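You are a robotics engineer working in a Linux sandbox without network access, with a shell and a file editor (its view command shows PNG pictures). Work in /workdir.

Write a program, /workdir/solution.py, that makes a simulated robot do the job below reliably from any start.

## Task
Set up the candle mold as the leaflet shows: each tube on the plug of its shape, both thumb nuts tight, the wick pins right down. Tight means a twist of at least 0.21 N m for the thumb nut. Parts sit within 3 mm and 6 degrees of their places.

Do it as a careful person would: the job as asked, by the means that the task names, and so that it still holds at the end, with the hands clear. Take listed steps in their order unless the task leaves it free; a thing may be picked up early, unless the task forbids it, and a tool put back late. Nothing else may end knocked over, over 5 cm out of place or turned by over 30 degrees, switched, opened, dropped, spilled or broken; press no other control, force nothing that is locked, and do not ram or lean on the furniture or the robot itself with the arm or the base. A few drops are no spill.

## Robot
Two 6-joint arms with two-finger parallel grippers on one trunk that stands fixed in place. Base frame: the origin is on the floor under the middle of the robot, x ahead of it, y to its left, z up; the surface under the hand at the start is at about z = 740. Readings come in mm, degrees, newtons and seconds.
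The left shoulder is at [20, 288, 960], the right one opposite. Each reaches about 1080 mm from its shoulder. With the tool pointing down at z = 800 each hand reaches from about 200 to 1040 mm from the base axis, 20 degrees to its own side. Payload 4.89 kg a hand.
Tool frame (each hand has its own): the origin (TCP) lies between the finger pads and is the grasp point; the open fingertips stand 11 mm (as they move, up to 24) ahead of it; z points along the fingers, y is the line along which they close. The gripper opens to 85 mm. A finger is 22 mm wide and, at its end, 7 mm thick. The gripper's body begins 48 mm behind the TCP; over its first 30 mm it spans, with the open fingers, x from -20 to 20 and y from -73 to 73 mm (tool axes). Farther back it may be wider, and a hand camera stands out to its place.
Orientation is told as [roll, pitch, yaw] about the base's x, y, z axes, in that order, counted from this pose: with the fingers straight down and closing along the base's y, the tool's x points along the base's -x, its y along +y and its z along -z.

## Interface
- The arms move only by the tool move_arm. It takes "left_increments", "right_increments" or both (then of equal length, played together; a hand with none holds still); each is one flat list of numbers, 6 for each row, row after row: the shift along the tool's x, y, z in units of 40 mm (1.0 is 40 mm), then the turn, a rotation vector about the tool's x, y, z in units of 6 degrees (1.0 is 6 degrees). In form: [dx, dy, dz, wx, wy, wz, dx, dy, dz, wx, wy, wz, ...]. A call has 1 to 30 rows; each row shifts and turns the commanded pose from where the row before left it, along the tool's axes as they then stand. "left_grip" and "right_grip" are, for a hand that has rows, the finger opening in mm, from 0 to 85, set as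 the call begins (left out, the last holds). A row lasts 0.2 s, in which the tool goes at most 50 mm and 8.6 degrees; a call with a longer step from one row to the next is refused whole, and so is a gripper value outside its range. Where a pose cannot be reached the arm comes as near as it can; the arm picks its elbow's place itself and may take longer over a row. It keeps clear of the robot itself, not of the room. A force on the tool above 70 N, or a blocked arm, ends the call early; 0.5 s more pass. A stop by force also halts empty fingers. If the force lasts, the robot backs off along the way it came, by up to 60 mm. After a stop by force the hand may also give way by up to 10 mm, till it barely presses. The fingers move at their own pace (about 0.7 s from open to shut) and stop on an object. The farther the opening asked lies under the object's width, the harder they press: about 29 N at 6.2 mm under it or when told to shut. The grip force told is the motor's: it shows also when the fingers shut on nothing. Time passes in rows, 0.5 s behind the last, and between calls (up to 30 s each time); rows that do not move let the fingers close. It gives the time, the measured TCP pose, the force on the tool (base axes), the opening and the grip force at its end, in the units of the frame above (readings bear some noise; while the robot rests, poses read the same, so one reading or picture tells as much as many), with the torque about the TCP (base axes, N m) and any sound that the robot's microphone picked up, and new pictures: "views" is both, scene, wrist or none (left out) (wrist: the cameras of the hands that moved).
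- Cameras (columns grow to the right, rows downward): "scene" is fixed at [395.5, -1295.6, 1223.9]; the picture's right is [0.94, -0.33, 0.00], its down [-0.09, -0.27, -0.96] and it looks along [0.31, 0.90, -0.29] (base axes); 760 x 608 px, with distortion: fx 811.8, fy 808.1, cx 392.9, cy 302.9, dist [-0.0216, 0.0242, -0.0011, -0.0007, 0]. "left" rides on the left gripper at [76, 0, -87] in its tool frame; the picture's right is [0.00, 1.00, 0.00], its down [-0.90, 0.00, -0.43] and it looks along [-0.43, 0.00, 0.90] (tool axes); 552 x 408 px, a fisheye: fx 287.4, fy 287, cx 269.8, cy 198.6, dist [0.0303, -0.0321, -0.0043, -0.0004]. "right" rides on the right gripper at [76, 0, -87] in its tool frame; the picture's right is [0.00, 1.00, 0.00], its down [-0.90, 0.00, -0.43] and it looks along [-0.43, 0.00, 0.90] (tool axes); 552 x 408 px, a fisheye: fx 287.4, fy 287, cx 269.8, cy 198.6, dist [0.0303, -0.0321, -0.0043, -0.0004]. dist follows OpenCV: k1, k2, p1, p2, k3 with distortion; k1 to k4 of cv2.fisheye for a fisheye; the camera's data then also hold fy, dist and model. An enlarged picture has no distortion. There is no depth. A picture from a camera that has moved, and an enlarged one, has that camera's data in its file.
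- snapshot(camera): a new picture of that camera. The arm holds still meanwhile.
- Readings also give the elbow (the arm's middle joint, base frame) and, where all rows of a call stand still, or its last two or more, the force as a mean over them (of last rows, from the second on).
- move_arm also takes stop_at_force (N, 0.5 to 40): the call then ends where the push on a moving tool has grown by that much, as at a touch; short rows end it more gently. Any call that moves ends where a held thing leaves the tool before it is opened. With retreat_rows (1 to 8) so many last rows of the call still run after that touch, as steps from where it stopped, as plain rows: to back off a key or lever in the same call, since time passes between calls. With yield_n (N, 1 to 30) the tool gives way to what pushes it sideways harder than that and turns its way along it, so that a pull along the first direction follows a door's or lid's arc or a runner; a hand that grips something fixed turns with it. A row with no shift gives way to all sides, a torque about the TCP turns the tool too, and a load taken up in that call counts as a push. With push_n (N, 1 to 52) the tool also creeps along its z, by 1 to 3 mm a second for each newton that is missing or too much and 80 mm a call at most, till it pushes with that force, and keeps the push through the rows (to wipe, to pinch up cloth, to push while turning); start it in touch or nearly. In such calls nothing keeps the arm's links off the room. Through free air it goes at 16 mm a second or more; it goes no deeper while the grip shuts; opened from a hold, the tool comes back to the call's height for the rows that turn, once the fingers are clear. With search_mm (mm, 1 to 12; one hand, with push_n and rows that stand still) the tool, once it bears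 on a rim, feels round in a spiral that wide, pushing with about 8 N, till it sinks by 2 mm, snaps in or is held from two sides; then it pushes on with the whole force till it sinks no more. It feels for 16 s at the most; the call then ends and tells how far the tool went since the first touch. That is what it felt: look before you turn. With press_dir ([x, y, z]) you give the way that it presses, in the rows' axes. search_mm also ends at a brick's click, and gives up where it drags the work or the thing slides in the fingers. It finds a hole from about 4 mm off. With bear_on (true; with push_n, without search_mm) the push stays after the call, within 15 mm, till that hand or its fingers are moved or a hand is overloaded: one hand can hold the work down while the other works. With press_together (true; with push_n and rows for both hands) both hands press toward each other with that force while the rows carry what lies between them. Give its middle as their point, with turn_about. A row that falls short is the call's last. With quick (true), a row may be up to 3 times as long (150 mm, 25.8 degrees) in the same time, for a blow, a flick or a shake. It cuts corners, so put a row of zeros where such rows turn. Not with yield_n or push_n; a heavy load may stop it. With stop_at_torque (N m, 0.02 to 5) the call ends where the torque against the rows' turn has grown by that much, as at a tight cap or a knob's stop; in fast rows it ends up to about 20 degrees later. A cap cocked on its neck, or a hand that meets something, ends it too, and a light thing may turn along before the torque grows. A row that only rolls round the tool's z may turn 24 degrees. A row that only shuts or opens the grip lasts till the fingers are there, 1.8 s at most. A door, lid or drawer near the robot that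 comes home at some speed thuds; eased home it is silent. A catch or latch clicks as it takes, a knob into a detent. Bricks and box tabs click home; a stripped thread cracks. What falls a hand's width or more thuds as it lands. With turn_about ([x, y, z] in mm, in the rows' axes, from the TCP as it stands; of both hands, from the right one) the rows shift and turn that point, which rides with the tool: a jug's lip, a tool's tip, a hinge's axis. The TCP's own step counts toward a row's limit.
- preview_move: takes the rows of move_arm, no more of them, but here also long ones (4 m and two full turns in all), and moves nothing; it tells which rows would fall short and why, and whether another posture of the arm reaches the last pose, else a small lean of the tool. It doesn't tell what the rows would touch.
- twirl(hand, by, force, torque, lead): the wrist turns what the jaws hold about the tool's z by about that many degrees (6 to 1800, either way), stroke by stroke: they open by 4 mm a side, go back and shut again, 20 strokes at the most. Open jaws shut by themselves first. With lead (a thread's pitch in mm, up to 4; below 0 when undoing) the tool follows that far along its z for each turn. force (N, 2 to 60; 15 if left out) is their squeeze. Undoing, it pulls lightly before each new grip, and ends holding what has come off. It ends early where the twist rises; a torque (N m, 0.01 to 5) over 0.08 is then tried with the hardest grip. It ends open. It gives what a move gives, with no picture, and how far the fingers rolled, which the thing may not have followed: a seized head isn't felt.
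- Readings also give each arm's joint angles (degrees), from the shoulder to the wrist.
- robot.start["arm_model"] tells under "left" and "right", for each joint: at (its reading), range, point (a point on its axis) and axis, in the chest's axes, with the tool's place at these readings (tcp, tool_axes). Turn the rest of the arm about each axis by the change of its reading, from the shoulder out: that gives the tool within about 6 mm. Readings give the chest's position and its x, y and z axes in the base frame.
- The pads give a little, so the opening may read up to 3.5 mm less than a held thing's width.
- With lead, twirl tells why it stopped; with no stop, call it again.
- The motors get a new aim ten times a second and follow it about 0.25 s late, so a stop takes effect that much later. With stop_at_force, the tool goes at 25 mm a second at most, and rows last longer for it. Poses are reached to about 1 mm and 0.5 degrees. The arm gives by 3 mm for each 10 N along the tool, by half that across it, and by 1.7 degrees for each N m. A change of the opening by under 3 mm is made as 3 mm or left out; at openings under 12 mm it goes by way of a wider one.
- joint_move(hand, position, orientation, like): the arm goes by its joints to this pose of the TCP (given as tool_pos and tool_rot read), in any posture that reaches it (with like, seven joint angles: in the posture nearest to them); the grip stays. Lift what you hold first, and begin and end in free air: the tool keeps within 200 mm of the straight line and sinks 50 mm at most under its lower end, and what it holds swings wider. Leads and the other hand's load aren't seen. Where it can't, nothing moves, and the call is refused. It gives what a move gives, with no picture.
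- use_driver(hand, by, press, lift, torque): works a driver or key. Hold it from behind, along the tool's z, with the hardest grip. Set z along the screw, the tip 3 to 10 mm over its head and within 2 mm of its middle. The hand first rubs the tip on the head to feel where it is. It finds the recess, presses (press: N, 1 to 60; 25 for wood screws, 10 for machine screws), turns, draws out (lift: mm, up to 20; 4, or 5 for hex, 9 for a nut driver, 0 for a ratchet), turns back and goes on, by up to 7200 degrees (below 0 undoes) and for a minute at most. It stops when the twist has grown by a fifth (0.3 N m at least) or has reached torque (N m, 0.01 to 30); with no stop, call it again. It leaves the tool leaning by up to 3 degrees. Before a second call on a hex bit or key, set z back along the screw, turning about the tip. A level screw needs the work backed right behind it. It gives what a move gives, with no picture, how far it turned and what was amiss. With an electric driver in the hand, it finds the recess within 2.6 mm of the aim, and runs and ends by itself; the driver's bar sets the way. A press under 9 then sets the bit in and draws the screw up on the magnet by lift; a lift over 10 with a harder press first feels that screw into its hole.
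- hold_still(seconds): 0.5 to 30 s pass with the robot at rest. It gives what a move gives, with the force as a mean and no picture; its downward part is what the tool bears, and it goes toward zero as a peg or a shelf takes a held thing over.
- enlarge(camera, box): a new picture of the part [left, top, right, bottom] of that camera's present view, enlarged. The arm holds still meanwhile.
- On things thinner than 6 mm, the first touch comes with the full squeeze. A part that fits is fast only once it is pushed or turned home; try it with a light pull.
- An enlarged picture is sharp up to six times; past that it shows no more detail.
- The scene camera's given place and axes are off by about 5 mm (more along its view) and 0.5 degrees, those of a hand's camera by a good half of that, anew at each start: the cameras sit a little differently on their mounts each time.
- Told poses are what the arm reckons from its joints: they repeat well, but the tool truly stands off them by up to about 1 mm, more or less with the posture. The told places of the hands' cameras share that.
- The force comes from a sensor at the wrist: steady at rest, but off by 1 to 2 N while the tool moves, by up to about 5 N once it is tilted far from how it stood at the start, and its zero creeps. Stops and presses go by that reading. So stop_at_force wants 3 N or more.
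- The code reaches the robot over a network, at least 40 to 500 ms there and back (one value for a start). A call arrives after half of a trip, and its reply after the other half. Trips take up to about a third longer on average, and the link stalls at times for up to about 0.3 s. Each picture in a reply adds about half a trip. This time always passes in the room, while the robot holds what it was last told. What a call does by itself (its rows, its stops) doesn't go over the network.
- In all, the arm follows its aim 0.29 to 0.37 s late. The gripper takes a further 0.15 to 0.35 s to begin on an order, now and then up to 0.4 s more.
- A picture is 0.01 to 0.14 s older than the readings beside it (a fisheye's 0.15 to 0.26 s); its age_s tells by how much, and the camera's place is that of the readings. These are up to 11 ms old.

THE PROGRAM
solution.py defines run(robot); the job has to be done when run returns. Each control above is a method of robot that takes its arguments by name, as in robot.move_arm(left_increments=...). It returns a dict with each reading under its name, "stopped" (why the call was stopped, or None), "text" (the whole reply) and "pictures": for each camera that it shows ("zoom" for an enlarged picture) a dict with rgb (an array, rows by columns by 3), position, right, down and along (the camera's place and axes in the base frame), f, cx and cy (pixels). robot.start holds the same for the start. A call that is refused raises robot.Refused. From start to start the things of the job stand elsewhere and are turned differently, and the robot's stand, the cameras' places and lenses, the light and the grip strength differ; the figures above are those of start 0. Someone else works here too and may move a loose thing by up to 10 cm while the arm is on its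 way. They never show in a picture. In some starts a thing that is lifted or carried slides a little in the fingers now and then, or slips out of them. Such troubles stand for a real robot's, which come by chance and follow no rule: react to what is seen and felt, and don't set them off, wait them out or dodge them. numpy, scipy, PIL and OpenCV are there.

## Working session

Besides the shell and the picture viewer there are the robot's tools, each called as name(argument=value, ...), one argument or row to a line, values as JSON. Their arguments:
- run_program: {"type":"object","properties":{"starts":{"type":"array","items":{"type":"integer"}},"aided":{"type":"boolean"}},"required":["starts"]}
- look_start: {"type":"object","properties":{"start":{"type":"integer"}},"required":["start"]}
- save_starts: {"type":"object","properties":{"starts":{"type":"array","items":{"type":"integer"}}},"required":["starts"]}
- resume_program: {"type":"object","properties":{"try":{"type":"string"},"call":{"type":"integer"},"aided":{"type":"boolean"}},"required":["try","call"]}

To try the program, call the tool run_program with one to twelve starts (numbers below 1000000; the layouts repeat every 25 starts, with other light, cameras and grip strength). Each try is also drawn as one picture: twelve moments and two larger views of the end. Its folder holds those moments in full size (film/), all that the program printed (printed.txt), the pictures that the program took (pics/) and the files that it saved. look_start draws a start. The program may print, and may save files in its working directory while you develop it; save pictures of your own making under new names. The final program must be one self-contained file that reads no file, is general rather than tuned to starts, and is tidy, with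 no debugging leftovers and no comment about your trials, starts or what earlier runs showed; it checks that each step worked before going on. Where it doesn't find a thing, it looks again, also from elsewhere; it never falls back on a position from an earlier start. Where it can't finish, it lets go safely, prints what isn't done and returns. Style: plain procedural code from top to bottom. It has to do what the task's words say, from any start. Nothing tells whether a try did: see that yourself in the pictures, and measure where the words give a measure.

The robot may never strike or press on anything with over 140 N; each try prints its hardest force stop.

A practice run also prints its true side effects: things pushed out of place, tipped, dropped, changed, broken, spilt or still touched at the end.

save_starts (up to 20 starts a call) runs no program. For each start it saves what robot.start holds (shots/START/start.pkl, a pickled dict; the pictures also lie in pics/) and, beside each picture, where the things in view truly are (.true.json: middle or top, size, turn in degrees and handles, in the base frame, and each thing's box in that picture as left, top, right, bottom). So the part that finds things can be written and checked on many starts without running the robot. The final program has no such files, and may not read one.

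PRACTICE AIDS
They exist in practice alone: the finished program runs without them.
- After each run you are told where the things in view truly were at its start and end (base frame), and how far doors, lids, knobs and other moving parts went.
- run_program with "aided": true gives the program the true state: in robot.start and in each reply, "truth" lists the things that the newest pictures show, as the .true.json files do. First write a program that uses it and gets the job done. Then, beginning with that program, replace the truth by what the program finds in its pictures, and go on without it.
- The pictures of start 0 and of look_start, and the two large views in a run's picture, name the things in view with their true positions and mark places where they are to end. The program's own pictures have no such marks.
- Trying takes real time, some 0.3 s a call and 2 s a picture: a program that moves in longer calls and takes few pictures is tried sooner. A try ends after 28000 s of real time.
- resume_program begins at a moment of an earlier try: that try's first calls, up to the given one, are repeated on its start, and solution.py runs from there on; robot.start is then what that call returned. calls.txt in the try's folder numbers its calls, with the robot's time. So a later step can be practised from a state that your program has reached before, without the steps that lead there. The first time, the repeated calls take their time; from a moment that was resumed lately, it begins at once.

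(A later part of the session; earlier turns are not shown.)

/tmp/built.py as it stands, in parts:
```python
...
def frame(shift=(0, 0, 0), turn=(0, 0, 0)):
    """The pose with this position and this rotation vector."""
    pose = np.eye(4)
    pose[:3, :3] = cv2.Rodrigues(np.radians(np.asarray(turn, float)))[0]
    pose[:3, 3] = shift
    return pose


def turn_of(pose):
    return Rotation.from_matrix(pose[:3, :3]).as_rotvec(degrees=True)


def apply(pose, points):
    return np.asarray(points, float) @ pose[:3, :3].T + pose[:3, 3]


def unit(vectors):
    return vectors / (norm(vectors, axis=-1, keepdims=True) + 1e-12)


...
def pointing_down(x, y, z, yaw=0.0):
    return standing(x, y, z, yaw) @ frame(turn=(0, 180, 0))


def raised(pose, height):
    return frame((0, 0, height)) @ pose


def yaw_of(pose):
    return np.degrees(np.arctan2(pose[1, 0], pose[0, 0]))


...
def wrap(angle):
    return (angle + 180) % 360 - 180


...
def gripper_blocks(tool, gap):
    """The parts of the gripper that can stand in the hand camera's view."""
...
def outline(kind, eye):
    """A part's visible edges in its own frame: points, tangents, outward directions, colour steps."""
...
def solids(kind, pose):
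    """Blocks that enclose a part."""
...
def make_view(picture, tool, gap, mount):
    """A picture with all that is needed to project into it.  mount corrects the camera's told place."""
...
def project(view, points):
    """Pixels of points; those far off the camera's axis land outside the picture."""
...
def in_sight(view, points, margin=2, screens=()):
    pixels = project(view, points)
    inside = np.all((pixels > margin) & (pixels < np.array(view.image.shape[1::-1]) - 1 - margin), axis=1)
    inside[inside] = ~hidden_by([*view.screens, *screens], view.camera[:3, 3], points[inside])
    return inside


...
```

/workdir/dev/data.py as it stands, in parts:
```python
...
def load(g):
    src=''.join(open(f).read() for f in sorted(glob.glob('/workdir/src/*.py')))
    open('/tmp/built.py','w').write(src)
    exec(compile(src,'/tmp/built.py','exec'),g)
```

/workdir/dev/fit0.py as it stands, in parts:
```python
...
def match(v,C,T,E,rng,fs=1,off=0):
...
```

View /workdir/v/s.jpg

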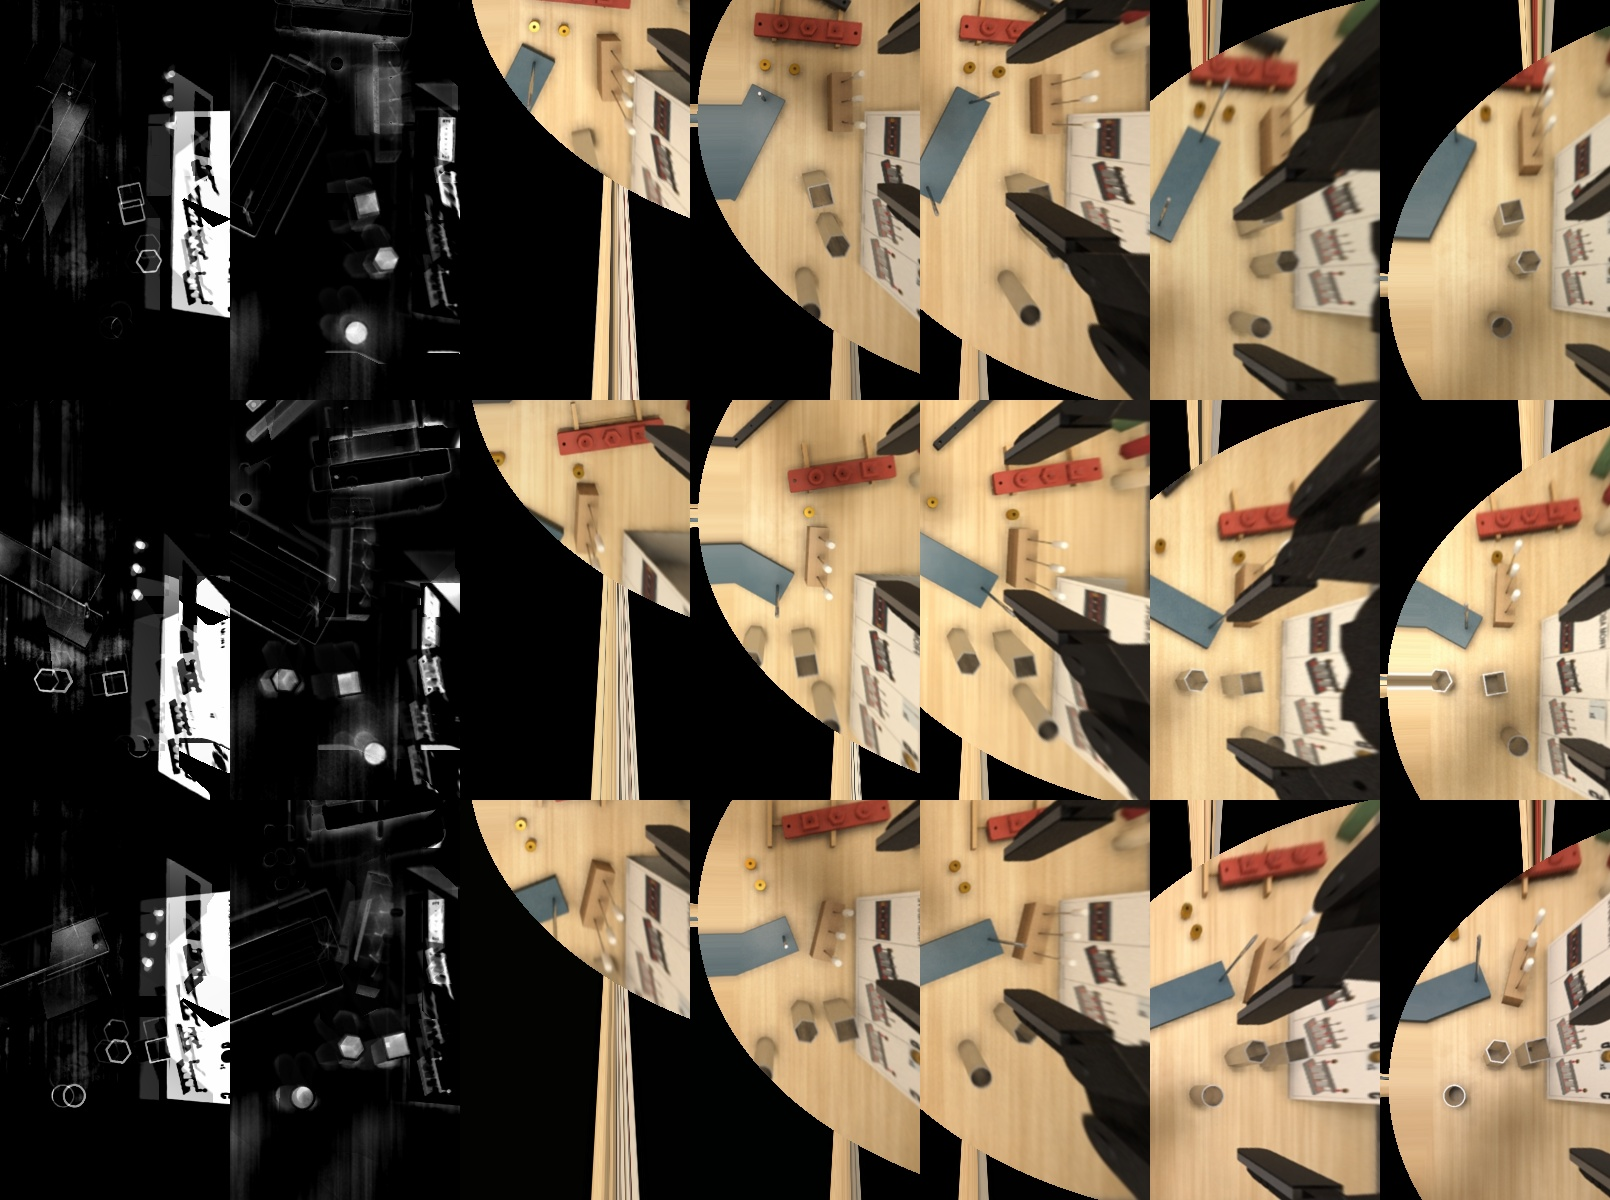

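```bash
cd /workdir && cat > src/50_arm.py <<'E'

# ---------------------------------------------------------------- moving the arms

state = SimpleNamespace()


class Trouble(Exception):
    """A step went otherwise than planned."""


def call(control, **arguments):
    reply = getattr(state.robot, control)(**arguments)
    state.readings.update(reply)
    return reply


def tool_of(hand):
    pose = frame(state.readings[f"{hand}_tool_pos"])
    pose[:3, :3] = Rotation.from_euler("xyz", state.readings[f"{hand}_tool_rot"], degrees=True).as_matrix()
    return pose @ frame(turn=(0, 180, 0))


def gap_of(hand):
    return state.readings[f"{hand}_finger_gap"]


def posture(hand, tool):
    """How much reach the arm has to spare at a tool pose, and the angle of its last joint."""
    side = 1 if hand == "left" else -1
    wrist = apply(tool, (0, 0, -242)) - (60, 420 * side, 960)
    radius = max(np.hypot(*wrist[:2]), 140)
    heading = np.arctan2(wrist[1], wrist[0]) + side * np.arcsin(134 / radius)
    across = np.array([-np.sin(heading), np.cos(heading), 0])
    outward = unit(np.cross(tool[:3, 2], across))
    spare = 817 - norm(wrist - 100 * outward + 134 * side * across)
    return spare, np.degrees(np.arctan2(outward @ tool[:3, 1], -outward @ tool[:3, 0]))


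def reachable(hand, tool, spare=4):
    left_over, last_joint = posture(hand, tool)
    return left_over > spare and abs(last_joint) < 168 and tool[2, 2] < -0.45


def path_between(hand, start, goal, step, turn):
    """Evenly spaced tool poses along a straight line, spinning the way round that the last joint allows."""
    ends = []
    for pose in (start, goal):
        axis = np.cross(UP, -pose[:3, 2])
        lean = unit(axis) * np.degrees(np.arctan2(norm(axis), -pose[2, 2]))
        ends.append(np.concatenate([pose[:3, 3], lean, [yaw_of(frame(turn=-lean) @ pose) + 180]]))
    change = ends[1] - ends[0]
    wrist_turn = posture(hand, goal)[1] - posture(hand, start)[1]
    change[6] = wrap(change[6] + wrist_turn) - wrist_turn
    count = int(np.ceil(max(norm(change[:3]) / step, (norm(change[3:6]) + abs(change[6])) / turn, 1)))
    stages = [ends[0] + change * i / count for i in range(count + 1)]
    return [frame(stage[:3], stage[3:6]) @ pointing_down(0, 0, 0, stage[6]) for stage in stages]


def move(hand, *goals, step=40, turn=8, rest=0, grip=None, **options):
    """Take the tool through these poses, and tell why it stopped short, if it did."""
    poses = [tool_of(hand)]
    for goal in goals:
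        poses += path_between(hand, poses[-1], goal, step, turn)[1:]
    changes = [inv(before) @ after for before, after in zip(poses, poses[1:])]
    rows = [[*change[:3, 3] / 40, *turn_of(change) / 6] for change in changes] + [[0] * 6] * rest
    if grip is not None:
        options[f"{hand}_grip"] = float(grip)
    for first in range(0, len(rows), 30):
        options[f"{hand}_increments"] = [float(value) for row in rows[first:first + 30] for value in row]
        stopped = call("move_arm", **options)["stopped"]
        if stopped:
            return stopped
    return None


def snapshot(hand):
    picture = state.robot.snapshot(camera=hand)["pictures"][hand]
    return make_view(picture, tool_of(hand), gap_of(hand), state.mount[hand])

E
cat > dev/build.py <<'E'
"""python3 dev/build.py [extra files]: concatenate src/*.py (+ extras) into solution.py"""
import glob,sys
open('/workdir/solution.py','w').write(''.join(open(f).read() for f in sorted(glob.glob('/workdir/src/*.py'))+sys.argv[1:]))
E
cat > dev/e1.py <<'E'
import pickle
def run(robot):
    np.set_printoptions(precision=2,suppress=True,linewidth=150)
    state.robot=robot;state.readings=dict(robot.start);state.mount={h:np.eye(4) for h in HANDS}
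    def err(h,g):
        t=tool_of(h);return np.r_[t[:3,3]-g[:3,3],turn_of(t@inv(g))]
    move('left',pointing_down(400,480,1080));move('right',pointing_down(400,-480,1080))
    for h,g in(('right',pointing_down(760,-50,930,100)),('right',frame((800,-200,930),(0,-15,0))@pointing_down(0,0,0,-130)),('right',pointing_down(650,-150,930,20)),('left',pointing_down(700,0,930,-100)),('left',frame((800,100,930),(0,-15,0))@pointing_down(0,0,0,130))):
        if h=='left' and tool_of('right')[0,3]>500: move('right',pointing_down(400,-480,1080))
        print(h,move(h,raised(g,60),g),posture(h,tool_of(h)),state.readings[h+'_joint angles'],err(h,g))
        aim=g
        for i in range(4):
            move(h,frame((2,2,8))@g@frame(turn=(.5,.5,1)),g,rest=1);print('  back ',err(h,g))
        move(h,raised(g,-15),step=5);print('  down',err(h,raised(g,-15)))
        move(h,raised(g,60),g);print('  again',err(h,g))
        for i in range(5):
            move(h,g,rest=1);print('  plain',err(h,g))
        move(h,raised(g,-15),step=5);print('  down',err(h,raised(g,-15)))
E
python3 dev/build.py dev/e1.py
```

```text
(no output)
```

run_program(
  starts=[0],
)

```text
start 0: the program ran to its end; ended at 124 s after 70 calls; force stops 0; side effects: none; picture: runs/009_start0/film.png
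truly, at the start (base frame, mm): mold base middle [763.0, -26.0, 805.0], turned -79.0 degrees; mold seal middle [802.0, -381.0, 762.0], turned -4.0 degrees; round mold tube middle [939.0, 239.0, 777.0], turned -18.0 degrees; hexagonal mold tube middle [778.0, 198.0, 777.0], turned -79.0 degrees; square mold tube middle [944.0, 67.0, 777.0], turned 3.0 degrees; clamp bar middle [826.0, -479.0, 760.0], turned 174.0 degrees; wick pin middle [903.0, -157.0, 802.0], turned -67.0 degrees; wick pin middle [921.0, -206.0, 802.0], turned -67.0 degrees; wick pin middle [942.0, -250.0, 802.0], turned -67.0 degrees; thumb nut middle [705.0, -246.0, 748.0], turned -55.0 degrees; thumb nut middle [802.0, -221.0, 748.0], turned -92.0 degrees; parts rest middle [800.0, -413.0, 747.0], turned -4.0 degrees
truly, at the end (base frame, mm): mold base middle [763.0, -26.0, 805.0], turned -79.0 degrees; mold seal middle [802.0, -381.0, 762.0], turned -4.0 degrees; round mold tube middle [939.0, 239.0, 777.0], turned -18.0 degrees; hexagonal mold tube middle [778.0, 198.0, 777.0], turned -79.0 degrees; square mold tube middle [944.0, 67.0, 777.0], turned 3.0 degrees; clamp bar middle [826.0, -479.0, 760.0], turned 174.0 degrees; wick pin middle [903.0, -157.0, 802.0], turned -67.0 degrees; wick pin middle [921.0, -206.0, 802.0], turned -67.0 degrees; wick pin middle [942.0, -250.0, 802.0], turned -67.0 degrees; thumb nut middle [705.0, -246.0, 748.0], turned -55.0 degrees; thumb nut middle [802.0, -221.0, 748.0], turned -92.0 degrees; mold leaflet middle [1104.0, 113.0, 873.0], turned -89.0 degrees; pin block middle [923.0, -205.0, 758.0], turned -67.0 degrees
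5   0.13 -0.36 -0.01]
  down [-0.2   0.7   0.   -0.23  0.31 -0.06]
  again [-0.1  -0.2   0.1  -0.14  0.11  0.02]
  plain [-0.1  -0.4  -0.1   0.31 -0.13 -0.06]
  plain [-0.2  -0.2  -0.1  -0.14  0.11  0.02]
  plain [ 0.4   0.4  -0.3  -0.14  0.11  0.02]
  plain [-0.2  -0.7  -0.1   0.06 -0.43 -0.03]
  plain [ 0.2   0.4   0.1   0.22  0.07 -0.04]
  down [ 0.2   0.1   0.5  -0.29  0.24 -0.08]
right None (np.float64(242.5329617197567), np.float64(-7.485662203078079)) [12.7, 25.4, 0.0, 90.7, 116.2, 90.1, -7.5] [-0.5   0.    0.   -0.06 -0.13  0.2 ]
  back  [ 0.   -0.3  -0.6   0.1  -0.28 -0.1 ]
  back  [ 0.    0.7   0.4  -0.16  0.15  0.  ]
  back  [ 0.2  -1.1  -0.3   0.35 -0.09  0.  ]
  back  [-0.2   0.9   0.3  -0.03  0.09  0.1 ]
  down [ 0.1  -0.4  -0.2  -0.03  0.09  0.1 ]
  again [ 0.2  -0.2   0.9  -0.03  0.09  0.1 ]
  plain [ 0.3   0.   -0.6  -0.03  0.09 -0.4 ]
  plain [-0.8   0.5  -0.7  -0.03  0.09  0.1 ]
  plain [ 0.1   0.    0.5  -0.03  0.09  0.1 ]
  plain [-0.1  -0.1   0.4   0.21 -0.56  0.1 ]
  plain [ 0.2   0.   -0.2  -0.13  0.06  0.1 ]
  down [ 0.1   0.    0.5  -0.03  0.09 -0.4 ]
left None (np.float64(128.5437822944541), np.float64(76.6921536411523)) [23.1, 40.9, 0.0, 65.2, 106.0, 89.9, -76.7] [ 1.1   0.2   0.7  -0.08  0.12  0.2 ]
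  back  [-0.4   0.2   0.2   0.02  0.1  -0.3 ]
  back  [-0.3   0.    0.    0.12  0.08  0.1 ]
  back  [ 0.1   0.1  -0.1  -0.07 -0.39  0.  ]
  back  [ 0.3  -0.3   0.1   0.13  0.18  0.1 ]
  down [ 0.4  -0.2  -0.1  -0.41 -0.03  0.1 ]
  again [-0.3   0.7  -0.2  -0.03 -0.2   0.1 ]
  plain [ 0.2  -0.8  -0.5   0.15  0.28  0.1 ]
  plain [-0.6   0.6   0.4   0.06 -0.21 -0.4 ]
  plain [ 0.4   0.2   0.6  -0.03 -0.2   0.1 ]
  plain [ 0.1  -0.9  -0.7   0.15  0.28  0.1 ]
  plain [-0.4   0.7   0.7   0.15  0.28  0.1 ]
  down [ 0.1  -0.8  -0.7  -0.03 -0.2   0.1 ]
left None (np.float64(152.20147180227968), np.float64(-144.04000605574345)) [14.9, 40.4, 0.0, 71.1, 126.1, 93.6, 144.1] [ 0.   -0.2   0.3  -0.08  0.06 -0.44]
  back  [ 0.    0.3   0.1  -0.19 -0.28  0.09]
  back  [ 0.2   0.   -0.3   0.08  0.19 -0.04]
  back  [ 0.   -0.1  -0.1  -0.03 -0.15  0.09]
  back  [0.7  0.1  0.1  0.15 0.25 0.16]
  down [-0.2   0.4  -0.4  -0.03 -0.15  0.09]
  again [-0.6  -0.2   0.1   0.04 -0.09 -0.31]
  plain [ 0.5  -0.6  -0.2   0.04 -0.09  0.09]
  plain [-0.2   0.4   0.5  -0.44  0.02  0.12]
  plain [ 0.5   0.3  -0.2   0.17  0.39  0.14]
  plain [ 0.3   0.4  -0.3   0.04 -0.09 -0.41]
  plain [-0.2  -0.8  -0.3   0.04 -0.09  0.09]
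  down [-0.4  -0.2   0.8   0.04 -0.09  0.19]
```

```bash
cd /workdir && cat > dev/e1.py <<'E'
import pickle
def run(robot):
    np.set_printoptions(precision=2,suppress=True,linewidth=150)
    state.robot=robot;state.readings=dict(robot.start);state.mount={h:np.eye(4) for h in HANDS}
    move('left',pointing_down(400,480,1080));h='right';L=[]
    move(h,pointing_down(760,-50,930,30))
    for a in range(6):
        for i in range(22):
            r=[0.]*6;r[a]=(0.2/40 if a<3 else 0.1/6)*(1 if i<14 else -1)
            call('move_arm',right_increments=r);L.append((a,i,state.readings['right_tool_pos'],state.readings['right_tool_rot'],state.readings['right_joint angles']))
    pickle.dump(L,open('log.pkl','wb'))
E
python3 dev/build.py dev/e1.py
```

```text
(no output)
```

run_program(
  starts=[0],
)

```text
start 0: the program ran to its end; ended at 144 s after 134 calls; force stops 0; side effects: none; picture: runs/010_start0/film.png
truly, at the start (base frame, mm): mold base middle [763.0, -26.0, 805.0], turned -79.0 degrees; mold seal middle [802.0, -381.0, 762.0], turned -4.0 degrees; round mold tube middle [939.0, 239.0, 777.0], turned -18.0 degrees; hexagonal mold tube middle [778.0, 198.0, 777.0], turned -79.0 degrees; square mold tube middle [944.0, 67.0, 777.0], turned 3.0 degrees; clamp bar middle [826.0, -479.0, 760.0], turned 174.0 degrees; wick pin middle [903.0, -157.0, 802.0], turned -67.0 degrees; wick pin middle [921.0, -206.0, 802.0], turned -67.0 degrees; wick pin middle [942.0, -250.0, 802.0], turned -67.0 degrees; thumb nut middle [705.0, -246.0, 748.0], turned -55.0 degrees; thumb nut middle [802.0, -221.0, 748.0], turned -92.0 degrees; parts rest middle [800.0, -413.0, 747.0], turned -4.0 degrees
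truly, at the end (base frame, mm): mold base middle [763.0, -26.0, 805.0], turned -79.0 degrees; mold seal middle [802.0, -381.0, 762.0], turned -4.0 degrees; round mold tube middle [939.0, 239.0, 777.0], turned -18.0 degrees; hexagonal mold tube middle [778.0, 198.0, 777.0], turned -79.0 degrees; square mold tube middle [944.0, 67.0, 777.0], turned 3.0 degrees; clamp bar middle [826.0, -479.0, 760.0], turned 174.0 degrees; wick pin middle [903.0, -157.0, 802.0], turned -67.0 degrees; wick pin middle [921.0, -206.0, 802.0], turned -67.0 degrees; wick pin middle [942.0, -250.0, 802.0], turned -67.0 degrees; thumb nut middle [705.0, -246.0, 748.0], turned -55.0 degrees; thumb nut middle [802.0, -221.0, 748.0], turned -92.0 degrees; pin block middle [923.0, -205.0, 758.0], turned -67.0 degrees; mold leaflet middle [1104.0, 113.0, 873.0], turned -89.0 degrees; parts rest middle [800.0, -413.0, 747.0], turned -4.0 degrees
```

```bash
cd /workdir && python3 - <<'E'
import pickle
L=pickle.load(open('runs/010_start0/log.pkl','rb'));last=None
for a,i,p,r,j in L:
    if (p,r)!=last: print(a,i,p,r)
    last=(p,r)
E
```

```text
0 0 [760.0, -50.1, 929.6] [0.0, 0.1, 30.1]
0 4 [758.7, -50.8, 929.9] [0.0, 0.1, 30.1]
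0 5 [758.7, -50.7, 929.8] [0.0, 0.1, 30.1]
0 10 [757.8, -51.2, 929.8] [0.0, 0.1, 30.1]
0 11 [757.8, -51.1, 929.7] [0.0, 0.1, 30.1]
0 12 [757.8, -51.1, 929.8] [0.0, 0.1, 30.1]
0 20 [758.8, -50.6, 929.5] [0.1, 0.2, 30.1]
0 21 [758.7, -50.8, 929.7] [0.0, 0.1, 30.1]
1 4 [758.3, -49.6, 929.9] [0.0, 0.1, 30.1]
1 5 [758.3, -49.7, 929.9] [0.0, 0.1, 30.1]
1 9 [757.9, -49.0, 929.8] [0.0, 0.1, 30.1]
1 10 [757.9, -49.1, 929.8] [0.0, 0.1, 30.1]
1 21 [758.3, -50.1, 929.8] [0.0, 0.1, 30.1]
2 0 [758.1, -49.7, 929.9] [0.0, 0.1, 30.1]
2 4 [758.3, -49.6, 928.7] [0.0, 0.1, 30.1]
2 5 [758.2, -49.6, 928.8] [0.0, 0.1, 30.1]
2 9 [758.2, -49.7, 927.7] [0.0, 0.1, 30.1]
2 10 [758.2, -49.7, 927.8] [0.0, 0.1, 30.1]
2 11 [758.3, -49.7, 927.8] [0.0, 0.1, 30.1]
2 13 [758.2, -49.7, 927.8] [0.0, 0.1, 30.1]
2 17 [758.3, -49.7, 927.8] [0.0, 0.1, 30.1]
2 18 [758.2, -49.7, 927.8] [0.0, 0.1, 30.1]
2 19 [758.1, -49.8, 928.7] [0.0, 0.1, 30.1]
2 20 [758.1, -49.8, 928.3] [0.0, 0.1, 30.1]
2 21 [758.1, -49.8, 928.4] [0.0, 0.1, 30.1]
3 2 [758.0, -49.8, 928.6] [-0.3, -0.2, 30.1]
3 3 [758.0, -49.8, 928.7] [-0.3, -0.2, 30.1]
3 6 [758.0, -49.7, 928.6] [-0.7, 0.2, 30.1]
3 7 [758.0, -49.7, 928.7] [-0.7, 0.2, 30.1]
3 8 [757.9, -49.6, 929.0] [-1.0, -0.1, 30.1]
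3 9 [757.9, -49.7, 928.8] [-1.0, -0.2, 30.1]
3 10 [757.9, -49.6, 928.7] [-1.0, -0.2, 30.1]
3 13 [758.0, -49.6, 928.6] [-1.3, 0.2, 30.1]
3 14 [758.0, -49.6, 928.7] [-1.4, 0.2, 30.1]
3 15 [758.0, -49.6, 928.8] [-1.4, 0.2, 30.1]
3 16 [757.9, -49.7, 928.9] [-1.1, -0.2, 30.1]
3 17 [757.9, -49.6, 928.8] [-1.0, -0.2, 30.1]
3 20 [758.0, -49.6, 928.7] [-0.7, 0.2, 30.1]
3 21 [758.0, -49.7, 928.8] [-0.7, 0.2, 30.1]
4 6 [758.1, -49.6, 928.7] [-0.6, 0.9, 30.1]
4 7 [758.1, -49.6, 928.8] [-0.6, 0.9, 30.1]
4 13 [758.2, -49.5, 928.7] [-0.6, 1.6, 30.1]
4 16 [758.1, -49.6, 928.8] [-0.6, 0.9, 30.1]
5 2 [758.1, -49.6, 928.8] [-0.6, 0.9, 29.6]
5 7 [758.1, -49.6, 928.8] [-0.6, 0.9, 29.1]
5 8 [758.1, -49.6, 928.7] [-0.6, 0.9, 29.1]
5 9 [758.1, -49.6, 928.8] [-0.6, 0.9, 29.1]
5 12 [758.1, -49.6, 928.8] [-0.6, 0.9, 28.6]
5 17 [758.1, -49.6, 928.7] [-0.6, 0.9, 29.1]
5 18 [758.1, -49.6, 928.8] [-0.6, 0.9, 29.1]
5 19 [758.1, -49.6, 928.7] [-0.6, 0.9, 29.1]
5 20 [758.1, -49.6, 928.8] [-0.6, 0.9, 29.1]
```

```bash
cd /workdir && cat >> src/50_arm.py <<'E'

def lens_view(hand, tool, gap):
    """What the hand camera would take in from a tool pose; its image is not a new one."""
    view = SimpleNamespace(**vars(state.lens[hand]))
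    view.camera = tool @ state.mount[hand] @ inv(view.tool) @ view.camera
    view.tool, view.screens = tool, gripper_blocks(tool, gap)
    return view


def close_view(hand, points, margin=8.0, screens=()):
    """An enlarged picture of those points that are in sight, with a margin in mm round them."""
    view = lens_view(hand, tool_of(hand), gap_of(hand))
    points = points[in_sight(view, points, 2, screens)]
    if not len(points):
        return snapshot(hand)
    pixels, size = project(view, points), np.array(view.image.shape[1::-1])
    border = margin * view.focal[0] / norm(points - view.camera[:3, 3], axis=1).min()
    side = np.clip(np.ptp(pixels, axis=0).max() + 2 * border, 92, 300)
    corner = np.clip((pixels.min(axis=0) + pixels.max(axis=0) - side) / 2, 0, size - side)
    picture = state.robot.enlarge(camera=hand, box=[int(v) for v in (*corner, *corner + side)])["pictures"]["zoom"]
    return make_view(picture, tool_of(hand), gap_of(hand), state.mount[hand])


def load_blocks(hand, tool):
    """The blocks of the part in this hand, if there is one, at a tool pose."""
    part = state.held[hand]
    return solids(part.kind, tool @ part.in_hand) if part else []


def aloft(hand, tool):
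    """The pose above a tool pose at which hand and load clear everything; it leans outward if need be."""
    outward = unit(tool[:3, 3] * (1, 1, 0) - (60, 420 if hand == "left" else -420, 0))
    for lean in range(0, 35, 4):
        pose = frame(tool[:3, 3], np.cross(outward, UP) * lean) @ frame(-tool[:3, 3]) @ tool
        lowest = min(block[2, 3] - abs(block[2, :3]) @ half
                     for block, half in gripper_blocks(pose, 0) + load_blocks(hand, pose))
        pose = raised(pose, max(0, TABLE + STUD_TOP + 18 - lowest))
        if posture(hand, pose)[0] > 4:
            break
    return pose


def travel(hand, goal, grip=None):
    """Go up, across and down to a pose, feeling for obstacles on the way down."""
    other = HANDS[hand == "right"]
    if tool_of(other)[0, 3] > 450:
        park(other)
    above = aloft(hand, goal)
    stopped = move(hand, aloft(hand, tool_of(hand)), above, step=25, rest=1, grip=grip)
    if not stopped and norm(above - goal) > 0.01:
        stopped = move(hand, goal, step=10, turn=3, rest=1, stop_at_force=8)
    if stopped:
        raise Trouble(stopped)


def park(hand):
    move(hand, aloft(hand, tool_of(hand)), pointing_down(400, 480 if hand == "left" else -480, 1080))


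def set_gap(hand, gap):
    move(hand, grip=gap, rest=1)


def settle(hand, goal, probes):
    """Bring the probes (tool frame) right over their places; the arm only takes steps of 1 mm and 0.5 degrees."""
    for attempt in range(10):
        tool = tool_of(hand)
        miss = apply(goal, probes) - apply(tool, probes)
        askew = abs(turn_of(goal @ inv(tool))).max() > 0.3 + 0.03 * attempt
        if not askew and norm(miss[:, :2], axis=1).max() < 0.4 + 0.05 * attempt and abs(miss[:, 2]).max() < 2:
            return
        stopped = move(hand, goal if askew else frame(miss.mean(axis=0)) @ tool, step=10, turn=3, stop_at_force=8)
        if stopped:
            raise Trouble(stopped)


def lower(hand, height, force):
    """Go straight down till the TCP is at a height or the hand feels a push, and tell how far it fell short."""
    tool = tool_of(hand)
    move(hand, raised(tool, height - tool[2, 3]), step=10, stop_at_force=force)
    return tool_of(hand)[2, 3] - height


def lift(hand, height):
    stopped = move(hand, raised(tool_of(hand), height), step=8)
    if stopped:
        raise Trouble(stopped)

E
cat > src/60_look.py <<'E'

# ---------------------------------------------------------------- looking for parts and measuring them

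STATIONS = (("right", 660, -480, 0), ("right", 660, -150, 0), ("right", 850, -450, 150), ("right", 840, -130, 165),
            ("left", 660, 170, 0), ("left", 845, 150, -165))
ON_TABLE = (8, 8, 1.5, 0.3, 0.3, 8)


def edge_points(kind, pose, eye):
    return apply(pose, outline(kind, apply(inv(pose), eye))[0])


def best_view(views, kind, pose):
    """The view that shows most of a part, and from nearest."""
    def merit(view):
        eye = view.camera[:3, 3]
        return in_sight(view, edge_points(kind, pose, eye), 6).mean() ** 2 / norm(eye - pose[:3, 3]) ** 2
    return max(views, key=merit)


def recognise(views, kind, area):
    """Parts of a kind that stand or lie flat in an area, the best matched first."""
    yaws = {"seal": (0, 180), "hex": (0, 15, 30, 45), "square": (0, 18, 36, 54, 72)}.get(kind, (0,))
    slack = {"seal": (10, 10, 8, 12, 4, 4), "bar": (12, 10, 8, 2, 4, 4), "pin": (8, 8, 1.5, 1, 1, 0.1)}.get(kind, ON_TABLE)
    found = []
    for rough in candidates(views, kind, area, 2 if kind in ("base", "seal", "bar") else 8):
        view = best_view(views, kind, rough)
        found.append(max((fit(kind, rough @ frame(turn=(0, 0, yaw)), [view], slack, 8) for yaw in yaws),
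                         key=lambda match: match.share))
    return sorted(found, key=lambda match: -match.share)


def survey():
    views = []
    for hand, x, y, yaw in STATIONS:
        travel(hand, pointing_down(x, y, 1050, yaw), grip=85)
        views.append(snapshot(hand))
    return views

E
cat > dev/dbg.py <<'E'

# ================= development only
import pickle, os, time, traceback
np.set_printoptions(precision=2, suppress=True, linewidth=170)
DBG = SimpleNamespace(pics=[], fits=[], n=0, calls=0)
def pr(T): return np.r_[T[:3,3], Rotation.from_matrix(T[:3,:3]).as_euler('xyz',degrees=True)].round(2)
_make_view = make_view
def make_view(picture, tool, gap, mount):
    v=_make_view(picture, tool, gap, mount); v.idx=len(DBG.pics)
    DBG.pics.append(({k:(cv2.imencode('.png',a)[1] if k=='rgb' else a) for k,a in picture.items()},tool,gap,mount.copy()))
    return v
_fit = fit
def fit(kind, guess, views, slack, reach, about=None, screens=(), mount_slack=None):
    m=_fit(kind, guess, views, slack, reach, about, screens, mount_slack)
    DBG.fits.append(dict(kind=kind,guess=guess,views=[v.idx for v in views],slack=slack,reach=reach,about=about,screens=screens,mount_slack=mount_slack,pose=m.pose,share=m.share,mount=m.mount))
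    if views[0].fisheye is None: print(f'    fit#{len(DBG.fits)-1} {kind} pics{[v.idx for v in views]} share {m.share:.2f} n {m.support:.0f}',pr(m.pose),'d',pr(inv(guess)@m.pose))
    return m
_call = call
def call(control, **a):
    r=_call(control, **a); DBG.calls+=1
    h=a.get('hand') or ('left' if 'left_increments' in a else 'right')
    if r.get('stopped') or control!='move_arm' or 'push_n' in a or h+'_grip' in a:
        print(f"    t{r['clock']:.0f} {control} {h}",{k:v for k,v in a.items() if 'incr' not in k and k!='hand'},r[h+'_tool_pos'],'F',r[h+'_contact_force'],'M',r[h+'_torque'],'gap',r[h+'_finger_gap'],r[h+'_grasp_force'],(r['stopped'] or '')[:110])
        if control!='move_arm' or 'search_mm' in a: print('      text:',' | '.join(l for l in r['text'].split('\n') if not l.startswith(('left_','right_','chest','clock')))[:500])
    return r
def dump():
    pickle.dump(dict(pics=DBG.pics,fits=DBG.fits,state={k:v for k,v in vars(state).items() if k not in('robot','readings')}),open('log.pkl','wb'))
def guarded(f):
    def run(robot):
        try: f(robot)
        except Exception: traceback.print_exc(file=__import__('sys').stdout)
        finally: dump()
    return run
E
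cat > dev/e1.py <<'E'
@guarded
def run(robot):
    state.robot=robot;state.readings=dict(robot.start);state.mount={h:np.eye(4) for h in HANDS};state.held={h:None for h in HANDS}
    survey()
E
python3 dev/build.py dev/dbg.py dev/e1.py; sed -i 's/ or h+._grip. in a:/ or (h+"_grip" in a and len(a[h+"_increments"])==6):/' dev/dbg.py;  python3 dev/build.py dev/dbg.py dev/e1.py
```

```text
(no output)
```

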